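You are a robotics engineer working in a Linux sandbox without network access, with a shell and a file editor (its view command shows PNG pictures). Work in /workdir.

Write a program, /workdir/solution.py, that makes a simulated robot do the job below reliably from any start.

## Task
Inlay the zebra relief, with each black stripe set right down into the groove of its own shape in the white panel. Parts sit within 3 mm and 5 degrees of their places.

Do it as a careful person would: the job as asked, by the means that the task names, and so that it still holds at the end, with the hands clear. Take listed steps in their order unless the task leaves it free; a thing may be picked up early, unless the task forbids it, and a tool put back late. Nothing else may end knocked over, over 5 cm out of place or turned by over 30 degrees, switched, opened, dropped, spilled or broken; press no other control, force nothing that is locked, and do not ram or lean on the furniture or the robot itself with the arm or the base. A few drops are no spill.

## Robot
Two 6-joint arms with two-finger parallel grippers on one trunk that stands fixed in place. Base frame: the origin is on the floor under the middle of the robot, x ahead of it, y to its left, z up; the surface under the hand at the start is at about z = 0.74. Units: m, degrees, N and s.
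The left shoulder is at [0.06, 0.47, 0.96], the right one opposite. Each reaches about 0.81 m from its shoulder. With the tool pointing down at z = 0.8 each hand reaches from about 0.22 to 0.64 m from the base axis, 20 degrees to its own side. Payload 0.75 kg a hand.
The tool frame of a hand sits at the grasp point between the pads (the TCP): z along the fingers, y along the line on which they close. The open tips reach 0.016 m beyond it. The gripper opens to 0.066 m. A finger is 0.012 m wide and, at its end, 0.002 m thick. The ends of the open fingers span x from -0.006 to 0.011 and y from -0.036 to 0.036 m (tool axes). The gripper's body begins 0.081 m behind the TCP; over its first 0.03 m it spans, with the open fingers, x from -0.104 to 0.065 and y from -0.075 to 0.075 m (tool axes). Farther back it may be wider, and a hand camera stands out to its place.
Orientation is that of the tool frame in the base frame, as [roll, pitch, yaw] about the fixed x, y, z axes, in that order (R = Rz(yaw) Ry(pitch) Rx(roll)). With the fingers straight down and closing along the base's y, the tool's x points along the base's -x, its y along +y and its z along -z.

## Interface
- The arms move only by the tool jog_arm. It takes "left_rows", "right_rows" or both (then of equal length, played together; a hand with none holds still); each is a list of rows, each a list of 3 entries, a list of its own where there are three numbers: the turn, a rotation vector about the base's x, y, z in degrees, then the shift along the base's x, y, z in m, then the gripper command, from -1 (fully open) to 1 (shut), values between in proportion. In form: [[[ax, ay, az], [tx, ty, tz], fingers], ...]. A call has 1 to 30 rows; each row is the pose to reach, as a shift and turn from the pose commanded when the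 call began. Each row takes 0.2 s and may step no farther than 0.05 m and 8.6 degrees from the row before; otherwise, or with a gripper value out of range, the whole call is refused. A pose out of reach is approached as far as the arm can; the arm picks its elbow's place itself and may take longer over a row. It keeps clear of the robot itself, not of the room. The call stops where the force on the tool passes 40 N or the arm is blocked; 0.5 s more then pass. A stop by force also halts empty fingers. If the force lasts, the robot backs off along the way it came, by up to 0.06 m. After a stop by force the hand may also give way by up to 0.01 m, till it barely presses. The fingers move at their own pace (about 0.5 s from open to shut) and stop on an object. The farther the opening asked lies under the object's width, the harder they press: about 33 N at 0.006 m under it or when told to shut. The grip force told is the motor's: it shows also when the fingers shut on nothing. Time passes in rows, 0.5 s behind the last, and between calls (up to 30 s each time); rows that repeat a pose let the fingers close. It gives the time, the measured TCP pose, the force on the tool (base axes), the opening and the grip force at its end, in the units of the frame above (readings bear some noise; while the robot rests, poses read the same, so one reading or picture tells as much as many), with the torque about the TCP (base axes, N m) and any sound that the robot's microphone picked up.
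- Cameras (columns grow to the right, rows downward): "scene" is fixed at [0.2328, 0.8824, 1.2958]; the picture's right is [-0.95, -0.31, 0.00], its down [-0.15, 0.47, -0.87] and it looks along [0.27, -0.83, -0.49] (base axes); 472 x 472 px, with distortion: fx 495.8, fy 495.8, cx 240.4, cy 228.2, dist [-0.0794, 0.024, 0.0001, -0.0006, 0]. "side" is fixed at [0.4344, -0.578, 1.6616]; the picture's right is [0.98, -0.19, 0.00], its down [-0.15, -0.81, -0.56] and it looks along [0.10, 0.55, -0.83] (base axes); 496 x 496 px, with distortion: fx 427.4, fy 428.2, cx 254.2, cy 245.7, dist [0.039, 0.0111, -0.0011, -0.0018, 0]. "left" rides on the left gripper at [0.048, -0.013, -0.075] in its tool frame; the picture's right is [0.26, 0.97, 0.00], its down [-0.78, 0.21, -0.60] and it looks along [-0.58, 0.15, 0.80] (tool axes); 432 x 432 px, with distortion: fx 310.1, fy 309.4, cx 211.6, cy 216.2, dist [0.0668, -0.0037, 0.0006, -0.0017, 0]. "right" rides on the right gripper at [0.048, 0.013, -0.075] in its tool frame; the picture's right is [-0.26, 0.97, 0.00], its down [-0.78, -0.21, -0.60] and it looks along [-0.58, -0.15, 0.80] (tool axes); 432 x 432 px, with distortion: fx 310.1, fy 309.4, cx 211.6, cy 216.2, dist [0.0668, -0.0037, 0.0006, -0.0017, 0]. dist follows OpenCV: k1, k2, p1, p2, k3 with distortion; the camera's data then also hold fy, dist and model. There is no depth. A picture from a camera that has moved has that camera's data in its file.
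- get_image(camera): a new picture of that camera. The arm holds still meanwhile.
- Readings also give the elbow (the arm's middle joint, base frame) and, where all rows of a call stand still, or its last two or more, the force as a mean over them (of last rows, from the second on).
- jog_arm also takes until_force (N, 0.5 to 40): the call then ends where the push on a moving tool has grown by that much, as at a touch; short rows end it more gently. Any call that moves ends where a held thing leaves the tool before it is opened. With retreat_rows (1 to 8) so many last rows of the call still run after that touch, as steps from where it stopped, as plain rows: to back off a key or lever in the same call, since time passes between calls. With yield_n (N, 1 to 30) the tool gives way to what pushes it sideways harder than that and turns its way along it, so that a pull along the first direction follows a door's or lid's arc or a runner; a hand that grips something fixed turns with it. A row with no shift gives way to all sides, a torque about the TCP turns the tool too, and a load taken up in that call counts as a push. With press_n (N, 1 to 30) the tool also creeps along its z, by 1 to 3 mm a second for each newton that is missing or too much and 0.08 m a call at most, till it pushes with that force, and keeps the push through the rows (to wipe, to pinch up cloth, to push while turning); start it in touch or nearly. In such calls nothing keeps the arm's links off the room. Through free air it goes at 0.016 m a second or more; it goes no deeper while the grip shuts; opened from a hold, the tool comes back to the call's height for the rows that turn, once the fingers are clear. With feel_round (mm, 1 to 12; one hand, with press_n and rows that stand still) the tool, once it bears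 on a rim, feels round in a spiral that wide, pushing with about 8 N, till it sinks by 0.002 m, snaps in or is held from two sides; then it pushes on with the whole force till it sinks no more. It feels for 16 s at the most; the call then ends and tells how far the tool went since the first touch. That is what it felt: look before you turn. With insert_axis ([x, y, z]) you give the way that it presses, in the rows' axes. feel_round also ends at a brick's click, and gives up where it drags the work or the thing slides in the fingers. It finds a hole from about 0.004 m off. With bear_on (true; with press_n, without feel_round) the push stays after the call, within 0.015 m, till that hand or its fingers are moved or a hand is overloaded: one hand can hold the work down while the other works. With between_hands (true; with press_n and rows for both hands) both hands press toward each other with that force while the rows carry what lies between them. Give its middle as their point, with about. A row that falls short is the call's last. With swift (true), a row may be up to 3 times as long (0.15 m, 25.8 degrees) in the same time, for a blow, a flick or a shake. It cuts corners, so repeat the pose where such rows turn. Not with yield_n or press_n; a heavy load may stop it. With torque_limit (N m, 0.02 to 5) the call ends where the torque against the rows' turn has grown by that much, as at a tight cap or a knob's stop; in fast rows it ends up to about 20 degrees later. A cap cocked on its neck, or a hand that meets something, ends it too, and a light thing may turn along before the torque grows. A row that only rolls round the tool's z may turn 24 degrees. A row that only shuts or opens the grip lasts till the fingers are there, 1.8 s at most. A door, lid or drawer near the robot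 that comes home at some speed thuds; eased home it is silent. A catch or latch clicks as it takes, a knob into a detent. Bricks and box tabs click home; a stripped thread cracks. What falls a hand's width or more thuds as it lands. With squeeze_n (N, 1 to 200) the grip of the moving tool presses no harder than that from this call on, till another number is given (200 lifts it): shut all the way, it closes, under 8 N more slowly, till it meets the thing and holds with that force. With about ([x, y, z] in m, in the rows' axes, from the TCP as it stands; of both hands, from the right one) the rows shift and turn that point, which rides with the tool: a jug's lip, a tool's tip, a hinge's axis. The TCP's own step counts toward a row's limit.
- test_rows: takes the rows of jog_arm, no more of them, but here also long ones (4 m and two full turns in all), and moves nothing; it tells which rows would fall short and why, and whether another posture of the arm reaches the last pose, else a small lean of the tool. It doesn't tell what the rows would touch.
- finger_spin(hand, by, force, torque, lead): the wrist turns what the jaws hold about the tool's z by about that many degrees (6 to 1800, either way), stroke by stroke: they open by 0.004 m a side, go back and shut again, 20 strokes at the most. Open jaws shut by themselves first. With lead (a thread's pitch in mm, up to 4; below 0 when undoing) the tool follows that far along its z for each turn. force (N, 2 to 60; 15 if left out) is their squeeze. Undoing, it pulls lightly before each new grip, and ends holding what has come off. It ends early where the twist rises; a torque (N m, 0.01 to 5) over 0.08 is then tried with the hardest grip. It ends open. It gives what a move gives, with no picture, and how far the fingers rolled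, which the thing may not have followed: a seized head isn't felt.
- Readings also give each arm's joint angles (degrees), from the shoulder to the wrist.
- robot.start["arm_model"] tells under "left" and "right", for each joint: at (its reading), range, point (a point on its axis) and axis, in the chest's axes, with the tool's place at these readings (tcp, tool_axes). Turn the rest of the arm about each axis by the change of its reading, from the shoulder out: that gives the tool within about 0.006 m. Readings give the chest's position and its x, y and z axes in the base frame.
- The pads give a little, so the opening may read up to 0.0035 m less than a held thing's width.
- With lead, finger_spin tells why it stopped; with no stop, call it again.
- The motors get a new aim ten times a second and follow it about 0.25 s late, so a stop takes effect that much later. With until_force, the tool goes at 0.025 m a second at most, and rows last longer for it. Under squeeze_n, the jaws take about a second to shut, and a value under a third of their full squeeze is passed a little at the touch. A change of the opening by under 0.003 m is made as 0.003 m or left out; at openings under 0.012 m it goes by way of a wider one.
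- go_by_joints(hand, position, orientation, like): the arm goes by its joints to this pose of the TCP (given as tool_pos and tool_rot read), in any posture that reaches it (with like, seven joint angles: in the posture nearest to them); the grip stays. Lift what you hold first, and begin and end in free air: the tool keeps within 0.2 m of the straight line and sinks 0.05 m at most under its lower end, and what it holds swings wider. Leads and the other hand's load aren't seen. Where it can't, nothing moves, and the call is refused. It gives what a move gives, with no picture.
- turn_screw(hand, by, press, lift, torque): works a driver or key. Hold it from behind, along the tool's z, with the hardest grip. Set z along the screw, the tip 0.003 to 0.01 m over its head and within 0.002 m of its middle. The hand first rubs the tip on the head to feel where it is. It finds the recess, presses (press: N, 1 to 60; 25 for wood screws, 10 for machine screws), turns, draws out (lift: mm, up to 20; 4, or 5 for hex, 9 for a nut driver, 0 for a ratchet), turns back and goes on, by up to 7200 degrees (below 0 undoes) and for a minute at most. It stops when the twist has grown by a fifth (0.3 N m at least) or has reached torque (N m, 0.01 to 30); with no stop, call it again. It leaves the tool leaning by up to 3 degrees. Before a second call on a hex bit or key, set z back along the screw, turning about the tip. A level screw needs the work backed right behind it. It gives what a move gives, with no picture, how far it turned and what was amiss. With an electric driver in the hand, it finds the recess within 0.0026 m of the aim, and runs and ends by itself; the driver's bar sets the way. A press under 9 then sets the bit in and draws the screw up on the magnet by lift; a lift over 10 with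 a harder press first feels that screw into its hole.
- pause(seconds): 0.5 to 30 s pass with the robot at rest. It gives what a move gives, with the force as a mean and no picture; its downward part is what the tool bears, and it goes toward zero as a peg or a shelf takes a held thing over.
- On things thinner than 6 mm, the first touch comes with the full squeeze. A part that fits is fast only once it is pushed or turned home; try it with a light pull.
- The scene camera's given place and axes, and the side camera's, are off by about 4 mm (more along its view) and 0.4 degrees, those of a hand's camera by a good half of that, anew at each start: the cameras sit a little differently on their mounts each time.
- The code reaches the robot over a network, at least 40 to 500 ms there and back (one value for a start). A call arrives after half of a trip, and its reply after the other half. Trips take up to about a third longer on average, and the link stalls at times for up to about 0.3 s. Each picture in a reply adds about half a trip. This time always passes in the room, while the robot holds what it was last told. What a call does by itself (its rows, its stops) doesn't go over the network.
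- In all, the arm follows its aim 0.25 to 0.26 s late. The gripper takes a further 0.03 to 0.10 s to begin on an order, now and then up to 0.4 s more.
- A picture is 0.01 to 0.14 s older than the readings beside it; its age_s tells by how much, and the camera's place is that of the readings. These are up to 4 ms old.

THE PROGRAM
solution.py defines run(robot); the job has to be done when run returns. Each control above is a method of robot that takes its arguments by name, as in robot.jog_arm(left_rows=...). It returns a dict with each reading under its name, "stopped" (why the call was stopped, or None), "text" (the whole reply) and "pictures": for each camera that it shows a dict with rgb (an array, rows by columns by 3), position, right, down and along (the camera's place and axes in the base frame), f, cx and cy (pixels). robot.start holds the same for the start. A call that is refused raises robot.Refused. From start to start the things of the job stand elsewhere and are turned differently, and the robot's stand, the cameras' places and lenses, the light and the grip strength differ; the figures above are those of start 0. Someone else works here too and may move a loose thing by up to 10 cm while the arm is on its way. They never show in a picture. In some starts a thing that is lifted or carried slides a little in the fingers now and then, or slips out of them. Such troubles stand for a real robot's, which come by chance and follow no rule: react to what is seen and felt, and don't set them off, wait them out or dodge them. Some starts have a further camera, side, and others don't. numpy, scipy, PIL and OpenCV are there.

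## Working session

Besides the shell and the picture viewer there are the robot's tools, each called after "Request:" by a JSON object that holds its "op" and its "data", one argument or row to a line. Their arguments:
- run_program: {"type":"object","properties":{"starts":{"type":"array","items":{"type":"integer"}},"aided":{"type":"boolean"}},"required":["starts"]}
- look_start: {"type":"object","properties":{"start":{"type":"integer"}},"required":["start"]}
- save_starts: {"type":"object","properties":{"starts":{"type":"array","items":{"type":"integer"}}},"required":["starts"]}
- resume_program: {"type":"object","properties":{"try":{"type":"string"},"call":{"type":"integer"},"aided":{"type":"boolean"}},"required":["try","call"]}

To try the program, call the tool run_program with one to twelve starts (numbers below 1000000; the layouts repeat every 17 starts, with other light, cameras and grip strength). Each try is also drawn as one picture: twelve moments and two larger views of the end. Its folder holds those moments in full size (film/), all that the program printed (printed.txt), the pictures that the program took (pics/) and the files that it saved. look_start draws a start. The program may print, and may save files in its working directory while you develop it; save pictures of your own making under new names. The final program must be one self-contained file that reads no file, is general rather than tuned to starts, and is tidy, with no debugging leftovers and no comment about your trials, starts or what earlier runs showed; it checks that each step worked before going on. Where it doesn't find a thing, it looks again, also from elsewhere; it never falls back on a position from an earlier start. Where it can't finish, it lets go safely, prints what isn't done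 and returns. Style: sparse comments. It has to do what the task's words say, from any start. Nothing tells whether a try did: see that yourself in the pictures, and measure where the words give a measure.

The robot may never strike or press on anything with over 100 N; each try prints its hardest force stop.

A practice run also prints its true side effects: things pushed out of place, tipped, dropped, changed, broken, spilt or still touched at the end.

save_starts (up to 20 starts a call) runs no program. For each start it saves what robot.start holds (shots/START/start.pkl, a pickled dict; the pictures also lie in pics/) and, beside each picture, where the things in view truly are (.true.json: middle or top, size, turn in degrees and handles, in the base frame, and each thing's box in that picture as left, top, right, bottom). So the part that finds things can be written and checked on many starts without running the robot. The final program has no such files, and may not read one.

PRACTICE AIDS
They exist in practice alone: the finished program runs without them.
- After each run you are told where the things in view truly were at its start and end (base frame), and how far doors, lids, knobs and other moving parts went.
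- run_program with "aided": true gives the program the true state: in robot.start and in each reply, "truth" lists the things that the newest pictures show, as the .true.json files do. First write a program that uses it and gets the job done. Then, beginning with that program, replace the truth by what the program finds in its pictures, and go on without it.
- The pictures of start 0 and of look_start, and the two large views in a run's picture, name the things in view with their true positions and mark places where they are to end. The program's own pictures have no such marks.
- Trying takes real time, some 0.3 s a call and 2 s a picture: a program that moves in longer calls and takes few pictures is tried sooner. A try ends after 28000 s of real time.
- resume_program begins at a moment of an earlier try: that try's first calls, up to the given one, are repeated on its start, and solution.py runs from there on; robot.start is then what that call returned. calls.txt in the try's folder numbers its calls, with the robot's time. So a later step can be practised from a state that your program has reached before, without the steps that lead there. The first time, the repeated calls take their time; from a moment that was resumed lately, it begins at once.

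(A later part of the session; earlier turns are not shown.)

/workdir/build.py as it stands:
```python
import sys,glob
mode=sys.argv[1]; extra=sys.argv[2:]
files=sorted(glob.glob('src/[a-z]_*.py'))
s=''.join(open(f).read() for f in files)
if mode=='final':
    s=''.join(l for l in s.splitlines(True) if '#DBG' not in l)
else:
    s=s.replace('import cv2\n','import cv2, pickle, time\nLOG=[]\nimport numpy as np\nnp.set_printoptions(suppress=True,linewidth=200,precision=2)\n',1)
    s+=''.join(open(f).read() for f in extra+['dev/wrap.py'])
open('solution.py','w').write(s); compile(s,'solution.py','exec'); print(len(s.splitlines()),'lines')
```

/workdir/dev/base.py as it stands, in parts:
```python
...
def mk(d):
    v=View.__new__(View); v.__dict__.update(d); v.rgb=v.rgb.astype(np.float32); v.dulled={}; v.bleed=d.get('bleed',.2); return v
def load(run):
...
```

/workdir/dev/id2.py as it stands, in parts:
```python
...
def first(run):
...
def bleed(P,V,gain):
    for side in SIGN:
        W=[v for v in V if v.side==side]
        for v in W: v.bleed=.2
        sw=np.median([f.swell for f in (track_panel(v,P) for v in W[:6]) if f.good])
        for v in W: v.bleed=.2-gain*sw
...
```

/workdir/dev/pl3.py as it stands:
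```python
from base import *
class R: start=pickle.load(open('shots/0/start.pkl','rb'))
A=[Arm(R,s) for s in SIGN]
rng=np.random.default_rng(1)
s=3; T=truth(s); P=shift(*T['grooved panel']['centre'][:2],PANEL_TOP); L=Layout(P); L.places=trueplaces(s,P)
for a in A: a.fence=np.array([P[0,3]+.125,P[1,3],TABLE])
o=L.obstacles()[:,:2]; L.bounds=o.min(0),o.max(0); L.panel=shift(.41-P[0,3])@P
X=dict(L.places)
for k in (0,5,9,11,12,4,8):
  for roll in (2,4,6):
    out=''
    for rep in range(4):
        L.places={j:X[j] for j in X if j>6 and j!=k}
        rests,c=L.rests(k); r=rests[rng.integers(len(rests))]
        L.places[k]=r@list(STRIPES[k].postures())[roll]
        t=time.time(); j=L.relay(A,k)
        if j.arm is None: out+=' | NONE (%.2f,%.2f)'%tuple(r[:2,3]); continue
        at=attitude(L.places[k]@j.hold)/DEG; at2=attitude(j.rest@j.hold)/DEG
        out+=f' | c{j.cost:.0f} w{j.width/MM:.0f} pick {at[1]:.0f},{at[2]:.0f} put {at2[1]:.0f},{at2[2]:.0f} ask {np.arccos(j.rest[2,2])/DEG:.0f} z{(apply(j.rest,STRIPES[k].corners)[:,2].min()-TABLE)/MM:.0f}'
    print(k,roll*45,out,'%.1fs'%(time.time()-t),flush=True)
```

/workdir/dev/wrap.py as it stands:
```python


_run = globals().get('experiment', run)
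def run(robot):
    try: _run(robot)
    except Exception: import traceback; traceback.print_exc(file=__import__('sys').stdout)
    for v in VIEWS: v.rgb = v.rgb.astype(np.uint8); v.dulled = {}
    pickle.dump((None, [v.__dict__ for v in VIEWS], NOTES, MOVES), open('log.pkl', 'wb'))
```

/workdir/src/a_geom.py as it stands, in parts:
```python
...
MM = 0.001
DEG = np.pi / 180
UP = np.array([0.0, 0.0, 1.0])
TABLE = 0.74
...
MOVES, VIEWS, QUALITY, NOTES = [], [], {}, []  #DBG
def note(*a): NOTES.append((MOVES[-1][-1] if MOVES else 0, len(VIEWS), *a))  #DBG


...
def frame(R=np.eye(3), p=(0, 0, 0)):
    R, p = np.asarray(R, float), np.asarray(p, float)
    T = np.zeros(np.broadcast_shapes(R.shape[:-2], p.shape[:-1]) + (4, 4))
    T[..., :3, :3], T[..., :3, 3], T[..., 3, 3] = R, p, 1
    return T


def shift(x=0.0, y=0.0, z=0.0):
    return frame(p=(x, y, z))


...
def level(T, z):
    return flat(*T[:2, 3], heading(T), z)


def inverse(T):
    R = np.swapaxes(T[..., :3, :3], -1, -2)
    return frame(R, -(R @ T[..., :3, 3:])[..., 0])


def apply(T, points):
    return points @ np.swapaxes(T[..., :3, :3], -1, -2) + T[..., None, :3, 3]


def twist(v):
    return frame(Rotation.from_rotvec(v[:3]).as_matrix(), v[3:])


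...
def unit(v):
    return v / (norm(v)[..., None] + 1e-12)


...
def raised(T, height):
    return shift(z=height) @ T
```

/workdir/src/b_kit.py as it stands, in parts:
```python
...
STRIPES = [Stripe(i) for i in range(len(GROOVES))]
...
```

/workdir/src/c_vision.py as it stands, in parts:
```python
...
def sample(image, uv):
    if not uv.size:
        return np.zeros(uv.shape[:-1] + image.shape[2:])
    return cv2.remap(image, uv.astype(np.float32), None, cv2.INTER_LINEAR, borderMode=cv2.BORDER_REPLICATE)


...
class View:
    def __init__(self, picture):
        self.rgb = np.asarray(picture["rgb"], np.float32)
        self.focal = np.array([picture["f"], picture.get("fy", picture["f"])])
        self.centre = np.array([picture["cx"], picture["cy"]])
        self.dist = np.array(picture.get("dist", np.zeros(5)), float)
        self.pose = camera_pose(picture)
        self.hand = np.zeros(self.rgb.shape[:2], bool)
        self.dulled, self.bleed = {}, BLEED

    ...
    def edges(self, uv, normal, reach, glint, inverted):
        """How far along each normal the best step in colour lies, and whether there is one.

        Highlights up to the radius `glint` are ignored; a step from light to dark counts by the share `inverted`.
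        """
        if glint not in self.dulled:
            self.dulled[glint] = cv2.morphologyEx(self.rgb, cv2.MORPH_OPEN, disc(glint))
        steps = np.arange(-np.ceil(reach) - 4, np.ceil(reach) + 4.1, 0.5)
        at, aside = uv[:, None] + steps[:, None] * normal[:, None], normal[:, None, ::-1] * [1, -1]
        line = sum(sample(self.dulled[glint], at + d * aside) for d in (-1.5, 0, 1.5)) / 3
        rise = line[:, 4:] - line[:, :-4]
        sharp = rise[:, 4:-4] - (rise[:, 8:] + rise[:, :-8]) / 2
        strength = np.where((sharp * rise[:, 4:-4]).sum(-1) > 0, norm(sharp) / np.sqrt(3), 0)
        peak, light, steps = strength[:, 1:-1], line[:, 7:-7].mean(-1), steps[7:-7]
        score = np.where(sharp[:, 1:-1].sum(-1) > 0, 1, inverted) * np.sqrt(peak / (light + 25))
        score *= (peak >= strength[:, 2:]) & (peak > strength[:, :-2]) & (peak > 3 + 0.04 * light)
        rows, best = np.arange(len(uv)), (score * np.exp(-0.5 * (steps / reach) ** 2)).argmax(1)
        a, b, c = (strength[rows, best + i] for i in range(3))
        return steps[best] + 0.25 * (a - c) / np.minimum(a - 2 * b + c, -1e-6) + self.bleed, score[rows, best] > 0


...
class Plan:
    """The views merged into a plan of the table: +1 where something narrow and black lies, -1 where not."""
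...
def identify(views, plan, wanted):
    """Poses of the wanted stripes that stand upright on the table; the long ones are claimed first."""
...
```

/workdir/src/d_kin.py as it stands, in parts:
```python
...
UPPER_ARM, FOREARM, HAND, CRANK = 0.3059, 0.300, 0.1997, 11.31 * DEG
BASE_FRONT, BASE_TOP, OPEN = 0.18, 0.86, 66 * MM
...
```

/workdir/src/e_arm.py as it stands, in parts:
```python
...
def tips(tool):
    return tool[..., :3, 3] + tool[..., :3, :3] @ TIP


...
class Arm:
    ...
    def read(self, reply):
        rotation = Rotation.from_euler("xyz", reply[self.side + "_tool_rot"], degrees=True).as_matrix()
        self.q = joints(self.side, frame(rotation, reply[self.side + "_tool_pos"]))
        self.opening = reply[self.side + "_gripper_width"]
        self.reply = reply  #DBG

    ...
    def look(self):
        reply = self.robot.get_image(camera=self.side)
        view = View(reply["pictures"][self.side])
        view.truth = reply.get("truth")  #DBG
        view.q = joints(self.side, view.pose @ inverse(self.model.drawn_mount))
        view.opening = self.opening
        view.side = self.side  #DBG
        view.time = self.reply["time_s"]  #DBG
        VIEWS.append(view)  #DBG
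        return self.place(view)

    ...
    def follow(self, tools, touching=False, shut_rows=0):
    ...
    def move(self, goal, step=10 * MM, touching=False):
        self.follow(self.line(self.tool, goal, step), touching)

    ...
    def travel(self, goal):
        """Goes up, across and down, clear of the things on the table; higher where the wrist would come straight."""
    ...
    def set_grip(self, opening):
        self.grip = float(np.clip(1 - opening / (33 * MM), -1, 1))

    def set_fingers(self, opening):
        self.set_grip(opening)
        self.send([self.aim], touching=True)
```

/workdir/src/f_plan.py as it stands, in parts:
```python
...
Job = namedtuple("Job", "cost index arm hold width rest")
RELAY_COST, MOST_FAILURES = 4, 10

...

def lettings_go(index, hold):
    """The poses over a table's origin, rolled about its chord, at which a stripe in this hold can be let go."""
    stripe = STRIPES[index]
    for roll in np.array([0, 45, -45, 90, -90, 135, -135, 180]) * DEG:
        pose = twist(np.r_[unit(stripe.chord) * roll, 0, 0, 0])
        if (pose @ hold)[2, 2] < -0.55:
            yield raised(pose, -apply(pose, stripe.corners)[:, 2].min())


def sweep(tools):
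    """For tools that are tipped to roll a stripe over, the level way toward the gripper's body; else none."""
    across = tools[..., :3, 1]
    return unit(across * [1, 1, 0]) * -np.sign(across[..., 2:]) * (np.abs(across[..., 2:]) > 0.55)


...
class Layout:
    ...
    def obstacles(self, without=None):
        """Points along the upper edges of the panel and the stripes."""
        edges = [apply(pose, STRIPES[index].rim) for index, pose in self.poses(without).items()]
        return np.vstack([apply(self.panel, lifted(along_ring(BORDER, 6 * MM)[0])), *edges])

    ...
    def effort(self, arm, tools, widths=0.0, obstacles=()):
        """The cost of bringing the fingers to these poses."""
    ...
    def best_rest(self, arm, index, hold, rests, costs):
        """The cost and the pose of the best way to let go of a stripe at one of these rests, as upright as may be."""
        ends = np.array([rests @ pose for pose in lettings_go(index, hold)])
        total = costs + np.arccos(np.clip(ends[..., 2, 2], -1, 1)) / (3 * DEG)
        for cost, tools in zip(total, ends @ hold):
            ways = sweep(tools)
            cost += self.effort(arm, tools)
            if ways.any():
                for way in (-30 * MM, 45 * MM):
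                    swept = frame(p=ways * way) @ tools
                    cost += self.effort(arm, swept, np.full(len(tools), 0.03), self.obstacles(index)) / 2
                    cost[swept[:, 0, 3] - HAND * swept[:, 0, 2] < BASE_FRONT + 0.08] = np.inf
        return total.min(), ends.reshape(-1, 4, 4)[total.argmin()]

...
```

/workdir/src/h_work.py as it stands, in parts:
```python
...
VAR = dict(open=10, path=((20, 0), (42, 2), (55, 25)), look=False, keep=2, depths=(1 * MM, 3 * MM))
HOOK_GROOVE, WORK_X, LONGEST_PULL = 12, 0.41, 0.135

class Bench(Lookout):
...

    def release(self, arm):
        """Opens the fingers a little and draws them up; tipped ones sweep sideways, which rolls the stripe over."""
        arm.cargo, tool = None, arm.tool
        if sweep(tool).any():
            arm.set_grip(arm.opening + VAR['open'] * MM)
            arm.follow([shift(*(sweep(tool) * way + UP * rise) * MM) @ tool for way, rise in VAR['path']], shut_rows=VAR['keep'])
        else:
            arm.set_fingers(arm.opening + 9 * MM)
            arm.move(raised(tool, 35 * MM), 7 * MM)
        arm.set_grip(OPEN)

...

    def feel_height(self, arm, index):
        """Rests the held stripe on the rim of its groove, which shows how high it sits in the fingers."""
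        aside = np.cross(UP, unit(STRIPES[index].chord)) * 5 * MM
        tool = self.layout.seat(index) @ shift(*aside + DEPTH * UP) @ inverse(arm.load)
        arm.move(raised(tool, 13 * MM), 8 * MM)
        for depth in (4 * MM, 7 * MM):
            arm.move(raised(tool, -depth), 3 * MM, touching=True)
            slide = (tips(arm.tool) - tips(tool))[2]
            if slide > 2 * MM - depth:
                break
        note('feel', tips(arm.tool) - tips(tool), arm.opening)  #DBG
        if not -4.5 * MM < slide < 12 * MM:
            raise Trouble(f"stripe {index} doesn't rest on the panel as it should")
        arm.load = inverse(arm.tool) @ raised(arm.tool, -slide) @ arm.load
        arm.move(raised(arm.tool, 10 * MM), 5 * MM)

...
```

```bash
cd /workdir; python - <<'E'
p='src/f_plan.py'; s=open(p).read()
a=s.index("def lettings_go"); b=s.index("def sweep")
s=s[:a]+'''def lettings_go(index, hold):
    """The poses over a table's origin, rolled about its chord, at which a stripe in this hold can be let go."""
    stripe = STRIPES[index]
    poses = np.array([twist(np.r_[unit(stripe.chord) * roll * DEG, 0, 0, 0]) for roll in range(-135, 181, 45)])
    steep = -(poses @ hold)[:, 2, 2]
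    return [raised(pose, -apply(pose, stripe.corners)[:, 2].min()) for pose in poses[steep >= min(0.55, steep.max())]]


'''+s[b:]
s=s.replace('''        for cost, tools in zip(total, ends @ hold):
            ways = sweep(tools)
            cost += self.effort(arm, tools)
            if ways.any():
                for way in (-30 * MM, 45 * MM):
                    swept = frame(p=ways * way) @ tools
                    cost += self.effort(arm, swept, np.full(len(tools), 0.03), self.obstacles(index)) / 2
                    cost[swept[:, 0, 3] - HAND * swept[:, 0, 2] < BASE_FRONT + 0.08] = np.inf
''','''        for cost, tools in zip(total, ends @ hold):
            cost += self.effort(arm, tools)
            for way in (-RUN_UP, 15 * MM, 50 * MM) if sweep(tools).any() else ():
                swept = frame(p=sweep(tools) * way) @ tools
                cost += self.effort(arm, swept, np.full(len(tools), 0.03), self.obstacles(index)) / 3
                cost[swept[:, 0, 3] - HAND * swept[:, 0, 2] < BASE_FRONT + 0.08] = np.inf
''')
s=s.replace("RELAY_COST, MOST_FAILURES = 4, 10","RELAY_COST, MOST_FAILURES, RUN_UP = 4, 10, 25 * MM")
open(p,'w').write(s)
p='src/h_work.py'; s=open(p).read()
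s=s[:s.index("VAR = ")]+s[s.index("HOOK_GROOVE, WORK_X"):]
a=s.index("    def release(self"); b=s.index("    def feel_height")
s=s[:a]+'''    def release(self, arm, way=np.zeros(3)):
        """Opens the fingers a little and draws them up; or on the move, which trips a tipped stripe over."""
        arm.cargo, tool = None, arm.tool
        if way.any():
            arm.set_grip(arm.opening + 16 * MM)
            arm.follow([shift(*(way * far + UP * high) * MM) @ tool for far, high in ((45, 0), (80, 6), (85, 30))],
                       shut_rows=1)
        else:
            arm.set_fingers(arm.opening + 9 * MM)
            arm.move(raised(tool, 35 * MM), 7 * MM)
        arm.set_grip(OPEN)

    def set_down(self, arm, rest):
        way = sweep(rest @ inverse(arm.load))
        tool = shift(*-way * RUN_UP) @ rest @ inverse(arm.load)
        arm.travel(raised(tool, 18 * MM))
        arm.move(raised(tool, -1 * MM), 4 * MM, touching=True)
        if (tips(arm.tool) - tips(tool))[2] > 1.5 * MM:
            arm.move(raised(tool, -3 * MM), 4 * MM, touching=True)
        note('set_down', arm.cargo, tips(arm.tool) - tips(tool))  #DBG
        if rest[2, 2] > 0.99:
            self.layout.places[arm.cargo] = level(arm.tool @ arm.load, TABLE)
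        self.release(arm, way)

'''+s[b:]
open(p,'w').write(s)
E
python dev/pl3.py 2>/dev/null | cut -c1-200 | sed -n '5,21p'; python build.py dbg; python dev/pl2.py 4 6 13 16
```

```text
5 180  | NONE (0.61,-0.02) | c71 w10 pick 30,-0 put 2,37 ask 135 z0 | c56 w12 pick 0,-0 put 10,-44 ask 135 z0 | c55 w12 pick 0,-0 put 10,-44 ask 135 z0 1.2s
5 270  | c36 w18 pick -6,0 put -6,-45 ask 45 z0 | NONE (0.63,0.08) | NONE (0.65,0.04) | c58 w18 pick 45,0 put 45,-0 ask 90 z0 1.0s
9 90  | c21 w18 pick 1,0 put 1,45 ask 45 z0 | c21 w18 pick 1,-0 put 1,45 ask 45 z0 | c27 w18 pick 1,0 put 1,45 ask 45 z0 | c29 w18 pick -1,-0 put -1,-45 ask 45 z0 1.6s
9 180  | c57 w14 pick 0,-0 put 1,45 ask 135 z0 | c57 w14 pick 0,-0 put 1,45 ask 135 z0 | c53 w11 pick 0,-0 put 7,-45 ask 135 z0 | c57 w14 pick 0,-0 put 1,45 ask 135 z0 1.7s
9 270  | c57 w18 pick 37,-0 put 37,0 ask 90 z0 | c21 w18 pick 1,-0 put 1,45 ask 45 z0 | c21 w18 pick 1,-0 put 1,45 ask 45 z0 | c26 w18 pick -1,0 put -1,-45 ask 45 z0 1.9s
11 90  | NONE (0.67,-0.08) | c21 w18 pick 1,0 put 1,45 ask 45 z0 | c41 w18 pick -5,-0 put -5,0 ask 90 z0 | c21 w18 pick 1,-0 put 1,45 ask 45 z0 2.1s
11 180  | c53 w11 pick 0,-0 put 7,45 ask 135 z0 | c57 w12 pick -6,-0 put 19,-39 ask 135 z0 | c53 w11 pick 0,-0 put 7,45 ask 135 z0 | c53 w11 pick 0,-0 put 7,45 ask 135 z0 2.2s
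11 270  | c27 w18 pick -4,-0 put -4,45 ask 45 z0 | c22 w18 pick 1,-0 put 1,45 ask 45 z0 | c22 w18 pick 3,-0 put 3,45 ask 45 z0 | NONE (0.69,-0.02) 2.0s
12 90  | NONE (0.63,-0.12) | c56 w18 pick 37,0 put 37,0 ask 90 z0 | c24 w18 pick -1,0 put -1,45 ask 45 z0 | c27 w18 pick -1,0 put -1,45 ask 45 z0 1.6s
12 180  | c54 w12 pick 0,-0 put 5,45 ask 135 z0 | c81 w10 pick -6,-0 put -6,-0 ask 180 z0 | c57 w13 pick 6,-0 put 1,-45 ask 135 z0 | c55 w12 pick 0,-0 put 5,45 ask 135 z0 1.6s
12 270  | c29 w18 pick -2,0 put -2,-45 ask 45 z0 | c24 w18 pick 1,-0 put 1,-45 ask 45 z0 | c24 w18 pick 1,-0 put 1,-45 ask 45 z0 | c51 w18 pick 32,-0 put 32,0 ask 90 z0 1.7s
4 90  | c28 w18 pick -2,-0 put -2,-45 ask 45 z0 | c53 w18 pick 46,-0 put 46,-0 ask 90 z0 | c25 w18 pick -2,-0 put -2,-45 ask 45 z0 | c25 w18 pick -2,-0 put -2,-45 ask 45 z0 1.2s
4 180  | c71 w12 pick 30,-0 put 20,44 ask 135 z0 | c66 w15 pick -12,-0 put 20,-34 ask 135 z0 | c55 w13 pick 0,-0 put 20,-41 ask 135 z0 | NONE (0.63,0.04) 1.0s
4 270  | c27 w18 pick 3,-0 put 3,45 ask 45 z0 | c31 w18 pick 5,0 put 5,-45 ask 45 z0 | NONE (0.63,0.02) | c39 w18 pick 5,0 put 5,-45 ask 45 z0 1.1s
8 90  | c22 w18 pick -1,-0 put -1,-45 ask 45 z0 | c23 w18 pick -1,-0 put -1,-45 ask 45 z0 | c23 w18 pick -1,-0 put -1,-45 ask 45 z0 | c26 w18 pick 4,-0 put 4,45 ask 45 z0 1.2s
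8 180  | c60 w12 pick -6,-0 put -8,-45 ask 135 z0 | c54 w13 pick 0,-0 put 1,45 ask 135 z0 | c53 w13 pick 0,-0 put -1,-45 ask 135 z0 | c52 w13 pick 0,-0 put 1,45 ask 135 z0 1.5s
8 270  | c29 w18 pick 2,-0 put 2,45 ask 45 z0 | c35 w18 pick -2,-0 put -2,45 ask 45 z0 | c53 w18 pick 34,0 put 34,-0 ask 90 z0 | c29 w18 pick 2,0 put 2,-45 ask 45 z0 1.4s
1568 lines
4 x0.19: 4l8/-24 5r8->(0.31,-0.11) 8l13/-24t-8->(0.29,0.31) 6
6 x0.30: B10l6->(0.48,0.25) 3l7->(0.58,0.35) 2r14t8->(0.34,-0.17) 8
13 x0.26: B4r14->(0.32,-0.23) B7l4->(0.34,0.25) 2r10->(0.32,-0.17) 2
16 x0.31: B10l7->(0.47,0.40) 0l6 2r18/24t-8->(0.35,-0.16) 11r6/30 6
```

```bash
cd /workdir; python - <<'E'
p='src/f_plan.py'; s=open(p).read()
a=s.index("def lettings_go"); b=s.index("def sweep")
s=s[:a]+'''def lettings_go(index, hold):
    """The poses over a table's origin at which a stripe in this hold can be let go: upright, or else rolled."""
    stripe = STRIPES[index]
    poses = np.array([twist(np.r_[unit(stripe.chord) * roll * DEG, 0, 0, 0]) for roll in range(0, 360, 45)])
    steep = -(poses @ hold)[:, 2, 2]
    poses = poses[:1] if steep[0] > 0.55 else poses[steep >= min(0.55, steep.max())]
    return [raised(pose, -apply(pose, stripe.corners)[:, 2].min()) for pose in poses]


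'''+s[b:]
open(p,'w').write(s)
E
python build.py dbg; python dev/pl2.py 4 6
```

```text
1569 lines
4 x0.19: 4l8/-24 5r8->(0.31,-0.11) 8l13/-24t-8->(0.29,0.31) 2
6 x0.30: B10l6->(0.48,0.25) 3l7->(0.58,0.35) 2r14t8->(0.34,-0.17) 3
```

Request:
{"op": "run_program", "data": {
  "starts": [200,201,202,203,204,205,206,208]
}}

```text
start 200: the program ran to its end; ended at 967 s after 532 calls; force stops 0; side effects: none; picture: runs/021_start200/film.png
truly, at the start (base frame, m): zebra stripe middle [0.545, 0.295, 0.749], turned 136.0 degrees; zebra stripe middle [0.473, 0.292, 0.749], turned 7.0 degrees; zebra stripe middle [0.492, -0.205, 0.749], turned 7.0 degrees; zebra stripe middle [0.526, 0.425, 0.749], turned 74.0 degrees; zebra stripe middle [0.305, -0.14, 0.749], turned 71.0 degrees; zebra stripe middle [0.501, -0.412, 0.749], turned -40.0 degrees; zebra stripe middle [0.617, -0.337, 0.749], turned -171.0 degrees; zebra stripe middle [0.334, 0.214, 0.749], turned 73.0 degrees; zebra stripe middle [0.321, 0.396, 0.749], turned 76.0 degrees; zebra stripe middle [0.413, 0.44, 0.749], turned 103.0 degrees; zebra stripe middle [0.421, -0.156, 0.749], turned 126.0 degrees; zebra stripe middle [0.573, -0.205, 0.749], turned 32.0 degrees; zebra stripe middle [0.414, -0.265, 0.749], turned 125.0 degrees; grooved panel middle [0.492, 0.055, 0.751], turned -90.0 degrees; zebra leaflet middle [0.72, 0.099, 0.873], turned -90.0 degrees
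truly, at the end (base frame, m): zebra stripe middle [0.553, 0.176, 0.766], turned -90.0 degrees; zebra stripe middle [0.532, 0.157, 0.766], turned -90.0 degrees; zebra stripe middle [0.531, 0.105, 0.766], turned -90.0 degrees; zebra stripe middle [0.531, 0.044, 0.766], turned -90.0 degrees; zebra stripe middle [0.549, -0.017, 0.766], turned -90.0 degrees; zebra stripe middle [0.57, -0.028, 0.766], turned -90.0 degrees; zebra stripe middle [0.501, -0.052, 0.766], turned -91.0 degrees; zebra stripe middle [0.46, 0.158, 0.766], turned -90.0 degrees; zebra stripe middle [0.463, -0.005, 0.766], turned -90.0 degrees; zebra stripe middle [0.43, 0.141, 0.766], turned -90.0 degrees; zebra stripe middle [0.424, 0.028, 0.766], turned -91.0 degrees; zebra stripe middle [0.409, -0.048, 0.766], turned -90.0 degrees; zebra stripe middle [0.394, 0.091, 0.766], turned -90.0 degrees; flower heart middle [0.312, -0.505, 0.747], turned -90.0 degrees; small petal ring middle [0.382, -0.5, 0.744], turned -90.0 degrees; flower heart middle [0.312, -0.585, 0.747], turned -90.0 degrees
All the stripes are inlaid.

start 201: the program ran to its end; ended at 980 s after 510 calls; force stops 0; side effects: none; picture: runs/021_start201/film.png
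truly, at the start (base frame, m): zebra stripe middle [0.69, 0.28, 0.749], turned -106.0 degrees; zebra stripe middle [0.511, 0.313, 0.749], turned -5.0 degrees; zebra stripe middle [0.639, -0.252, 0.749], turned -6.0 degrees; zebra stripe middle [0.668, 0.39, 0.749], turned 5.0 degrees; zebra stripe middle [0.371, -0.27, 0.749], turned 64.0 degrees; zebra stripe middle [0.544, -0.261, 0.749], turned -75.0 degrees; zebra stripe middle [0.612, -0.374, 0.749], turned -104.0 degrees; zebra stripe middle [0.445, 0.271, 0.749], turned 99.0 degrees; zebra stripe middle [0.384, 0.354, 0.749], turned 90.0 degrees; zebra stripe middle [0.443, 0.405, 0.749], turned 89.0 degrees; zebra stripe middle [0.386, -0.12, 0.749], turned -68.0 degrees; zebra stripe middle [0.632, -0.147, 0.749], turned -13.0 degrees; zebra stripe middle [0.454, -0.279, 0.749], turned 86.0 degrees; grooved panel middle [0.542, 0.055, 0.751], turned -90.0 degrees
truly, at the end (base frame, m): zebra stripe middle [0.591, 0.181, 0.766], turned -84.0 degrees; zebra stripe middle [0.572, 0.16, 0.766], turned -84.0 degrees; zebra stripe middle [0.577, 0.108, 0.766], turned -84.0 degrees; zebra stripe middle [0.583, 0.047, 0.766], turned -84.0 degrees; zebra stripe middle [0.609, -0.012, 0.766], turned -84.0 degrees; zebra stripe middle [0.63, -0.02, 0.766], turned -84.0 degrees; zebra stripe middle [0.565, -0.052, 0.766], turned -84.0 degrees; zebra stripe middle [0.5, 0.153, 0.766], turned -83.0 degrees; zebra stripe middle [0.521, -0.009, 0.766], turned -84.0 degrees; zebra stripe middle [0.472, 0.132, 0.766], turned -84.0 degrees; zebra stripe middle [0.478, 0.02, 0.766], turned -84.0 degrees; zebra stripe middle [0.472, -0.058, 0.766], turned -84.0 degrees; zebra stripe middle [0.442, 0.078, 0.766], turned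 -84.0 degrees; flower heart middle [0.362, -0.505, 0.747], turned -90.0 degrees; small petal ring middle [0.432, -0.5, 0.744], turned -90.0 degrees; flower heart middle [0.362, -0.585, 0.747], turned -90.0 degrees
Setback: stripe 3 doesn't sit in its groove.
All the stripes are inlaid.

start 202: the program ran to its end; ended at 1170 s after 628 calls; force stops 0; side effects: none; picture: runs/021_start202/film.png
truly, at the start (base frame, m): zebra stripe middle [0.579, 0.317, 0.749], turned 14.0 degrees; zebra stripe middle [0.448, 0.346, 0.749], turned 2.0 degrees; zebra stripe middle [0.503, -0.164, 0.749], turned -3.0 degrees; zebra stripe middle [0.555, 0.417, 0.749], turned -72.0 degrees; zebra stripe middle [0.374, -0.136, 0.749], turned 86.0 degrees; zebra stripe middle [0.47, -0.311, 0.749], turned -153.0 degrees; zebra stripe middle [0.682, -0.181, 0.749], turned 143.0 degrees; zebra stripe middle [0.302, 0.247, 0.749], turned -154.0 degrees; zebra stripe middle [0.336, 0.481, 0.749], turned -95.0 degrees; zebra stripe middle [0.429, 0.454, 0.749], turned 100.0 degrees; zebra stripe middle [0.452, -0.121, 0.749], turned -84.0 degrees; zebra stripe middle [0.554, -0.13, 0.749], turned -107.0 degrees; zebra stripe middle [0.349, -0.266, 0.749], turned 3.0 degrees; grooved panel middle [0.492, 0.105, 0.751], turned -90.0 degrees; zebra leaflet middle [0.728, 0.102, 0.873], turned -91.0 degrees
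truly, at the end (base frame, m): zebra stripe middle [0.549, 0.229, 0.766], turned -89.0 degrees; zebra stripe middle [0.529, 0.209, 0.766], turned -89.0 degrees; zebra stripe middle [0.529, 0.157, 0.766], turned -88.0 degrees; zebra stripe middle [0.531, 0.096, 0.766], turned -88.0 degrees; zebra stripe middle [0.55, 0.035, 0.766], turned -88.0 degrees; zebra stripe middle [0.571, 0.025, 0.766], turned -89.0 degrees; zebra stripe middle [0.503, -0.001, 0.766], turned -89.0 degrees; zebra stripe middle [0.456, 0.209, 0.766], turned -89.0 degrees; zebra stripe middle [0.464, 0.046, 0.766], turned -89.0 degrees; zebra stripe middle [0.428, 0.19, 0.766], turned -89.0 degrees; zebra stripe middle [0.423, 0.078, 0.766], turned -89.0 degrees; zebra stripe middle [0.41, 0.002, 0.766], turned -89.0 degrees; zebra stripe middle [0.391, 0.14, 0.766], turned -88.0 degrees; flower heart middle [0.312, -0.455, 0.747], turned -90.0 degrees; small petal ring middle [0.382, -0.45, 0.744], turned -90.0 degrees; flower heart middle [0.312, -0.535, 0.747], turned -90.0 degrees
Setback: the left arm was stopped: stopped in row 5 (left hand): the held thing left the tool; the commanded pose is now the measured one.
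Setback: the right arm was stopped: stopped in row 9 (right hand): the held thing left the tool; the commanded pose is now the measured one.
All the stripes are inlaid.

start 203: the program did not end by itself; ended at 509 s after 274 calls; force stops 0; side effects: none; picture: runs/021_start203/film.png
truly, at the start (base frame, m): zebra stripe middle [0.651, 0.27, 0.749], turned -5.0 degrees; zebra stripe middle [0.491, 0.279, 0.749], turned 17.0 degrees; zebra stripe middle [0.647, -0.254, 0.749], turned 14.0 degrees; zebra stripe middle [0.677, 0.413, 0.749], turned -42.0 degrees; zebra stripe middle [0.357, -0.236, 0.749], turned -131.0 degrees; zebra stripe middle [0.51, -0.166, 0.749], turned 121.0 degrees; zebra stripe middle [0.596, -0.369, 0.749], turned 141.0 degrees; zebra stripe middle [0.439, 0.275, 0.749], turned 78.0 degrees; zebra stripe middle [0.369, 0.339, 0.749], turned 70.0 degrees; zebra stripe middle [0.558, 0.402, 0.749], turned 65.0 degrees; zebra stripe middle [0.376, -0.064, 0.749], turned -66.0 degrees; zebra stripe middle [0.67, -0.164, 0.749], turned 0.0 degrees; zebra stripe middle [0.455, -0.288, 0.749], turned 94.0 degrees; grooved panel middle [0.542, 0.055, 0.751], turned -90.0 degrees; zebra leaflet middle [0.784, 0.095, 0.873], turned -89.0 degrees
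truly, at the end (base frame, m): zebra stripe middle [0.482, 0.183, 0.766], turned -89.0 degrees; zebra stripe middle [0.463, 0.163, 0.766], turned -88.0 degrees; zebra stripe middle [0.463, 0.111, 0.766], turned -88.0 degrees; zebra stripe middle [0.466, 0.049, 0.766], turned -88.0 degrees; zebra stripe middle [0.486, -0.011, 0.766], turned -88.0 degrees; zebra stripe middle [0.51, -0.166, 0.749], turned 121.0 degrees; zebra stripe middle [0.596, -0.369, 0.749], turned 141.0 degrees; zebra stripe middle [0.39, 0.161, 0.768], turned -89.0 degrees; zebra stripe middle [0.369, 0.339, 0.749], turned 70.0 degrees; zebra stripe middle [0.558, 0.402, 0.749], turned 65.0 degrees; zebra stripe middle [0.593, 0.295, 0.749], turned -88.0 degrees; zebra stripe middle [0.67, -0.164, 0.749], turned 0.0 degrees; zebra stripe middle [0.455, -0.288, 0.749], turned 94.0 degrees; grooved panel middle [0.418, 0.057, 0.751], turned -88.0 degrees; flower heart middle [0.362, -0.505, 0.747], turned -90.0 degrees; small petal ring middle [0.432, -0.5, 0.744], turned -90.0 degrees
Setback: the fingers didn't get hold of stripe 2.
Setback: stripe 7 doesn't sit in its groove.

start 204: the program did not end by itself; ended at 781 s after 444 calls; force stops 0; side effects: none; picture: runs/021_start204/film.png
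truly, at the start (base frame, m): zebra stripe middle [0.624, 0.298, 0.749], turned -145.0 degrees; zebra stripe middle [0.484, 0.285, 0.749], turned 12.0 degrees; zebra stripe middle [0.569, -0.213, 0.749], turned -11.0 degrees; zebra stripe middle [0.555, 0.407, 0.749], turned -41.0 degrees; zebra stripe middle [0.336, -0.221, 0.749], turned -133.0 degrees; zebra stripe middle [0.494, -0.322, 0.749], turned 113.0 degrees; zebra stripe middle [0.721, -0.372, 0.749], turned -32.0 degrees; zebra stripe middle [0.351, 0.18, 0.749], turned 79.0 degrees; zebra stripe middle [0.354, 0.364, 0.749], turned -129.0 degrees; zebra stripe middle [0.453, 0.421, 0.749], turned 96.0 degrees; zebra stripe middle [0.505, -0.177, 0.749], turned -65.0 degrees; zebra stripe middle [0.673, -0.16, 0.749], turned -84.0 degrees; zebra stripe middle [0.397, -0.375, 0.749], turned -165.0 degrees; grooved panel middle [0.542, 0.055, 0.751], turned -90.0 degrees
truly, at the end (base frame, m): zebra stripe middle [0.481, 0.186, 0.766], turned -87.0 degrees; zebra stripe middle [0.46, 0.165, 0.766], turned -87.0 degrees; zebra stripe middle [0.462, 0.113, 0.766], turned -87.0 degrees; zebra stripe middle [0.466, 0.051, 0.766], turned -87.0 degrees; zebra stripe middle [0.487, -0.009, 0.766], turned -87.0 degrees; zebra stripe middle [0.507, -0.018, 0.766], turned -87.0 degrees; zebra stripe middle [0.441, -0.046, 0.766], turned -87.0 degrees; zebra stripe middle [0.388, 0.162, 0.766], turned -87.0 degrees; zebra stripe middle [0.4, -0.001, 0.766], turned -87.0 degrees; zebra stripe middle [0.359, 0.143, 0.766], turned -87.0 degrees; zebra stripe middle [0.359, 0.03, 0.766], turned -87.0 degrees; zebra stripe middle [0.673, -0.16, 0.749], turned -84.0 degrees; zebra stripe middle [0.326, 0.091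, 0.766], turned -87.0 degrees; grooved panel middle [0.419, 0.058, 0.751], turned -87.0 degrees

start 205: the program ran to its end; ended at 1194 s after 601 calls; force stops 0; side effects: none; picture: runs/021_start205/film.png
truly, at the start (base frame, m): zebra stripe middle [0.487, 0.313, 0.749], turned 107.0 degrees; zebra stripe middle [0.386, 0.347, 0.749], turned 17.0 degrees; zebra stripe middle [0.468, -0.214, 0.749], turned -3.0 degrees; zebra stripe middle [0.465, 0.438, 0.749], turned -37.0 degrees; zebra stripe middle [0.272, -0.106, 0.749], turned 99.0 degrees; zebra stripe middle [0.423, -0.284, 0.749], turned 89.0 degrees; zebra stripe middle [0.559, -0.36, 0.749], turned 160.0 degrees; zebra stripe middle [0.259, 0.305, 0.749], turned 97.0 degrees; zebra stripe middle [0.281, 0.45, 0.749], turned 99.0 degrees; zebra stripe middle [0.347, 0.466, 0.749], turned 84.0 degrees; zebra stripe middle [0.385, -0.114, 0.749], turned -79.0 degrees; zebra stripe middle [0.521, -0.103, 0.749], turned -51.0 degrees; zebra stripe middle [0.34, -0.247, 0.749], turned 63.0 degrees; grooved panel middle [0.442, 0.105, 0.751], turned -90.0 degrees; zebra leaflet middle [0.689, 0.151, 0.873], turned -87.0 degrees
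truly, at the end (base frame, m): zebra stripe middle [0.51, 0.229, 0.766], turned -90.0 degrees; zebra stripe middle [0.489, 0.21, 0.766], turned -90.0 degrees; zebra stripe middle [0.488, 0.157, 0.766], turned -90.0 degrees; zebra stripe middle [0.489, 0.096, 0.766], turned -90.0 degrees; zebra stripe middle [0.505, 0.035, 0.766], turned -90.0 degrees; zebra stripe middle [0.525, 0.025, 0.766], turned -91.0 degrees; zebra stripe middle [0.458, 0.0, 0.766], turned -91.0 degrees; zebra stripe middle [0.416, 0.211, 0.766], turned -91.0 degrees; zebra stripe middle [0.42, 0.048, 0.766], turned -91.0 degrees; zebra stripe middle [0.386, 0.194, 0.766], turned -90.0 degrees; zebra stripe middle [0.38, 0.081, 0.766], turned -90.0 degrees; zebra stripe middle [0.365, 0.005, 0.766], turned -90.0 degrees; zebra stripe middle [0.35, 0.144, 0.766], turned -90.0 degrees; small petal ring middle [0.332, -0.45, 0.744], turned -90.0 degrees; flower heart middle [0.262, -0.455, 0.747], turned -90.0 degrees; wide petal ring middle [0.417, -0.445, 0.744], turned -90.0 degrees
Setback: stripe 7 doesn't sit in its groove.
Setback: stripe 6 doesn't sit in its groove.
All the stripes are inlaid.

start 206: the program did not end by itself; ended at 622 s after 372 calls; force stops 0; side effects: none; picture: runs/021_start206/film.png
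truly, at the start (base frame, m): zebra stripe middle [0.643, 0.275, 0.749], turned -25.0 degrees; zebra stripe middle [0.496, 0.299, 0.749], turned -4.0 degrees; zebra stripe middle [0.572, -0.237, 0.749], turned -3.0 degrees; zebra stripe middle [0.604, 0.379, 0.749], turned -13.0 degrees; zebra stripe middle [0.348, -0.218, 0.749], turned 103.0 degrees; zebra stripe middle [0.498, -0.256, 0.749], turned 72.0 degrees; zebra stripe middle [0.648, -0.291, 0.749], turned -97.0 degrees; zebra stripe middle [0.384, 0.238, 0.749], turned 95.0 degrees; zebra stripe middle [0.349, 0.368, 0.749], turned 93.0 degrees; zebra stripe middle [0.459, 0.428, 0.749], turned -77.0 degrees; zebra stripe middle [0.468, -0.17, 0.749], turned 159.0 degrees; zebra stripe middle [0.639, -0.175, 0.749], turned 29.0 degrees; zebra stripe middle [0.44, -0.373, 0.749], turned -86.0 degrees; grooved panel middle [0.542, 0.055, 0.751], turned -90.0 degrees
truly, at the end (base frame, m): zebra stripe middle [0.486, 0.181, 0.766], turned -89.0 degrees; zebra stripe middle [0.466, 0.16, 0.766], turned -88.0 degrees; zebra stripe middle [0.466, 0.109, 0.766], turned -89.0 degrees; zebra stripe middle [0.469, 0.046, 0.766], turned -88.0 degrees; zebra stripe middle [0.489, -0.014, 0.766], turned -88.0 degrees; zebra stripe middle [0.51, -0.024, 0.766], turned -87.0 degrees; zebra stripe middle [0.648, -0.291, 0.749], turned -97.0 degrees; zebra stripe middle [0.393, 0.159, 0.766], turned -88.0 degrees; zebra stripe middle [0.402, -0.003, 0.766], turned -88.0 degrees; zebra stripe middle [0.459, 0.428, 0.749], turned -77.0 degrees; zebra stripe middle [0.468, -0.17, 0.749], turned 159.0 degrees; zebra stripe middle [0.639, -0.175, 0.749], turned 29.0 degrees; zebra stripe middle [0.44, -0.373, 0.749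], turned -86.0 degrees; grooved panel middle [0.422, 0.055, 0.751], turned -88.0 degrees; zebra leaflet middle [0.794, 0.055, 0.873], turned -90.0 degrees
Setback: something is in the way at stripe 0.

start 208: the program ran to its end; ended at 1305 s after 650 calls; force stops 0; side effects: none; picture: runs/021_start208/film.png
truly, at the start (base frame, m): zebra stripe middle [0.478, 0.367, 0.749], turned 19.0 degrees; zebra stripe middle [0.397, 0.339, 0.749], turned 23.0 degrees; zebra stripe middle [0.449, -0.197, 0.749], turned -3.0 degrees; zebra stripe middle [0.578, 0.397, 0.749], turned 7.0 degrees; zebra stripe middle [0.261, -0.052, 0.749], turned -97.0 degrees; zebra stripe middle [0.461, -0.297, 0.749], turned 84.0 degrees; zebra stripe middle [0.532, -0.194, 0.749], turned -108.0 degrees; zebra stripe middle [0.329, 0.371, 0.749], turned 100.0 degrees; zebra stripe middle [0.214, 0.372, 0.749], turned -72.0 degrees; zebra stripe middle [0.296, 0.459, 0.749], turned -87.0 degrees; zebra stripe middle [0.389, -0.148, 0.749], turned -93.0 degrees; zebra stripe middle [0.532, -0.11, 0.749], turned 48.0 degrees; zebra stripe middle [0.326, -0.221, 0.749], turned 109.0 degrees; grooved panel middle [0.442, 0.105, 0.751], turned -90.0 degrees
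truly, at the end (base frame, m): zebra stripe middle [0.513, 0.227, 0.766], turned -90.0 degrees; zebra stripe middle [0.493, 0.208, 0.766], turned -90.0 degrees; zebra stripe middle [0.491, 0.156, 0.766], turned -90.0 degrees; zebra stripe middle [0.492, 0.094, 0.766], turned -90.0 degrees; zebra stripe middle [0.51, 0.033, 0.766], turned -90.0 degrees; zebra stripe middle [0.53, 0.023, 0.766], turned -90.0 degrees; zebra stripe middle [0.461, -0.002, 0.766], turned -90.0 degrees; zebra stripe middle [0.419, 0.21, 0.766], turned -91.0 degrees; zebra stripe middle [0.422, 0.046, 0.766], turned -90.0 degrees; zebra stripe middle [0.39, 0.192, 0.766], turned -90.0 degrees; zebra stripe middle [0.384, 0.079, 0.766], turned -90.0 degrees; zebra stripe middle [0.369, 0.002, 0.766], turned -91.0 degrees; zebra stripe middle [0.353, 0.142, 0.766], turned -90.0 degrees; small petal ring middle [0.332, -0.45, 0.744], turned -90.0 degrees; flower heart middle [0.262, -0.455, 0.747], turned -90.0 degrees; wide petal ring middle [0.417, -0.445, 0.744], turned -90.0 degrees
Setback: stripe 10 doesn't go into its groove.
Setback: stripe 10 doesn't go into its groove.
All the stripes are inlaid.
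```

```bash
cd /workdir; for s in 203 204 206; do echo == $s; ls -la runs/021_start$s | head -12; cat runs/021_start$s/printed.txt | tail -8; tail -4 runs/021_start$s/calls.txt | cut -c1-200; ls -la --time-style=full-iso runs/021_start$s/pics | tail -2; done; ls -la --time-style=full-iso runs/021_start20*/film.png
```

```text
== 203
total 1024
drwxr-xr-x  4 agent agent   4096 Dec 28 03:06 .
drwxr-xr-x 51 agent agent   4096 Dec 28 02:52 ..
-rw-r--r--  1 agent agent   5445 Jan  1  1970 calls.txt
drwxr-xr-x  2 agent agent   4096 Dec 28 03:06 film
-rw-r--r--  1 agent agent 941641 Jan  1  1970 film.png
drwxr-xr-x  2 agent agent   4096 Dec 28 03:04 pics
-rw-r--r--  1 agent agent     95 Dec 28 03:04 printed.txt
-rw-r--r--  1 agent agent  77547 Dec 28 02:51 solution.py
Setback: the fingers didn't get hold of stripe 2.
Setback: stripe 7 doesn't sit in its groove.
271 504.4 s jog_arm
272 504.6 s get_image
273 508.4 s jog_arm
274 508.6 s get_image
-rw-r--r-- 1 agent agent    277 1970-01-01 00:00:00.000000000 +0000 314_left.json
-rw-r--r-- 1 agent agent 223724 1970-01-01 00:00:00.000000000 +0000 314_left.png
== 204
total 1024
drwxr-xr-x  4 agent agent   4096 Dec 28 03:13 .
drwxr-xr-x 51 agent agent   4096 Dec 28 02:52 ..
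-rw-r--r--  1 agent agent   8901 Jan  1  1970 calls.txt
drwxr-xr-x  2 agent agent   4096 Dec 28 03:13 film
-rw-r--r--  1 agent agent 931169 Jan  1  1970 film.png
drwxr-xr-x  2 agent agent  12288 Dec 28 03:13 pics
-rw-r--r--  1 agent agent      0 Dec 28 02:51 printed.txt
-rw-r--r--  1 agent agent  77547 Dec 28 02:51 solution.py
441 777.1 s jog_arm
442 777.3 s get_image
443 780.2 s jog_arm
444 780.4 s get_image
-rw-r--r-- 1 agent agent    277 1970-01-01 00:00:00.000000000 +0000 492_right.json
-rw-r--r-- 1 agent agent 277898 1970-01-01 00:00:00.000000000 +0000 492_right.png
== 206
total 1072
drwxr-xr-x  4 agent agent   4096 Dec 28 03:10 .
drwxr-xr-x 51 agent agent   4096 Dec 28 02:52 ..
-rw-r--r--  1 agent agent   7428 Jan  1  1970 calls.txt
drwxr-xr-x  2 agent agent   4096 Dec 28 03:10 film
-rw-r--r--  1 agent agent 988273 Jan  1  1970 film.png
drwxr-xr-x  2 agent agent   4096 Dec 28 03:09 pics
-rw-r--r--  1 agent agent     46 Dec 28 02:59 printed.txt
-rw-r--r--  1 agent agent  77547 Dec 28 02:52 solution.py
Setback: something is in the way at stripe 0.
369 616.0 s jog_arm
370 616.0 s get_image
371 621.4 s jog_arm
372 621.6 s get_image
-rw-r--r-- 1 agent agent    276 1970-01-01 00:00:00.000000000 +0000 417_right.json
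-rw-r--r-- 1 agent agent 282537 1970-01-01 00:00:00.000000000 +0000 417_right.png
-rw-r--r-- 1 agent agent 976056 1970-01-01 00:00:00.000000000 +0000 runs/021_start200/film.png
-rw-r--r-- 1 agent agent 959418 1970-01-01 00:00:00.000000000 +0000 runs/021_start201/film.png
-rw-r--r-- 1 agent agent 974425 1970-01-01 00:00:00.000000000 +0000 runs/021_start202/film.png
-rw-r--r-- 1 agent agent 941641 1970-01-01 00:00:00.000000000 +0000 runs/021_start203/film.png
-rw-r--r-- 1 agent agent 931169 1970-01-01 00:00:00.000000000 +0000 runs/021_start204/film.png
-rw-r--r-- 1 agent agent 928480 1970-01-01 00:00:00.000000000 +0000 runs/021_start205/film.png
-rw-r--r-- 1 agent agent 988273 1970-01-01 00:00:00.000000000 +0000 runs/021_start206/film.png
-rw-r--r-- 1 agent agent 948951 1970-01-01 00:00:00.000000000 +0000 runs/021_start208/film.png
```

```bash
free -m; cat /sys/fs/cgroup/memory.max /sys/fs/cgroup/memory.peak /sys/fs/cgroup/memory.events 2>/dev/null; dmesg 2>/dev/null | tail -8 | cut -c1-220; df -h /workdir /tmp | cat; du -sh /workdir/runs /tmp 2>/dev/null
```

```text
               total        used        free      shared  buff/cache   available
Mem:            3984         352        3650          13         208        3632
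Swap:              0           0           0
Filesystem      Size  Used Avail Use% Mounted on
/dev/vda        252G  5.7G   76G   8% /
/dev/vda        252G  5.7G   76G   8% /
3.6G	/workdir/runs
361M	/tmp
```

```bash
cd /workdir; python - <<'E'
p='src/c_vision.py'; s=open(p).read()
s=s.replace("    return cv2.remap(image, uv.astype(np.float32), None,","    image = image.astype(np.float32, copy=False)\n    return cv2.remap(image, uv.astype(np.float32), None,")
s=s.replace('self.rgb = np.asarray(picture["rgb"], np.float32)','self.rgb = np.ascontiguousarray(picture["rgb"], np.uint8)')
s=s.replace("        line = sum(sample(self.dulled[glint], at + d * aside) for d in (-1.5, 0, 1.5)) / 3","        image = self.dulled[glint].astype(np.float32)\n        line = sum(sample(image, at + d * aside) for d in (-1.5, 0, 1.5)) / 3")
open(p,'w').write(s)
p='src/e_arm.py'; s=open(p).read()
s=s.replace("        VIEWS.append(view)  #DBG\n","        VIEWS.append(view); squash(len(VIEWS) - 30)  #DBG\n")
open(p,'w').write(s)
p='dev/base.py'; s=open(p).read()
s=s.replace("v.__dict__.update(d); v.rgb=v.rgb.astype(np.float32); v.dulled={};","v.__dict__.update(d); v.dulled={}\n    if v.rgb.ndim<3: v.rgb=cv2.imdecode(v.rgb,1); v.hand=cv2.imdecode(v.hand,0)>0\n    v.rgb=v.rgb.astype(np.uint8);")
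open(p,'w').write(s)
E
cat > dev/wrap.py <<'E'


def squash(i):
    if i >= 0 and not isinstance(VIEWS[i], dict):
        v = VIEWS[i]
        VIEWS[i] = dict(v.__dict__, dulled={}, rgb=cv2.imencode('.png', v.rgb)[1], hand=cv2.imencode('.png', v.hand.astype(np.uint8))[1])


_run = globals().get('experiment', run)
def run(robot):
    try: _run(robot)
    except Exception: import traceback; traceback.print_exc(file=__import__('sys').stdout)
    import resource; note('rss', resource.getrusage(resource.RUSAGE_SELF).ru_maxrss // 1024)
    for i in range(len(VIEWS)): squash(i)
    pickle.dump((None, VIEWS, NOTES, MOVES), open('log.pkl', 'wb'))
E
cat build.py; /usr/bin/time -v python dev/pl2.py 6 16 2>&1 | egrep "^[0-9]|Maximum"; python - <<'E'
import os,sys,resource; os.chdir('/workdir'); sys.path.insert(0,'dev')
from id2 import *
r=lambda:resource.getrusage(resource.RUSAGE_SELF).ru_maxrss//1024
print(r()); P,V,X=first('016_start110'); bleed(P,V,1.4); t=time.time(); print(r()); F=identify(V,Plan(V,P),set(range(13))); print(len(F),time.time()-t,r())
sys.argv=['x','6','16']; exec(open('dev/pl2.py').read()); print(r())
E
```

```text
import sys,glob
mode=sys.argv[1]; extra=sys.argv[2:]
files=sorted(glob.glob('src/[a-z]_*.py'))
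s=''.join(open(f).read() for f in files)
if mode=='final':
    s=''.join(l for l in s.splitlines(True) if '#DBG' not in l)
else:
    s=s.replace('import cv2\n','import cv2, pickle, time\nLOG=[]\nimport numpy as np\nnp.set_printoptions(suppress=True,linewidth=200,precision=2)\n',1)
    s+=''.join(open(f).read() for f in extra+['dev/wrap.py'])
open('solution.py','w').write(s); compile(s,'solution.py','exec'); print(len(s.splitlines()),'lines')
102
132
13 14.443110704421997 163
6 x0.30: B10l6->(0.48,0.25) 3l7->(0.58,0.35) 2r14t8->(0.34,-0.17) 3
16 x0.31: B10l7->(0.47,0.40) 0l6 2r18/24t-8->(0.35,-0.16) 11r6/30 2
641
```

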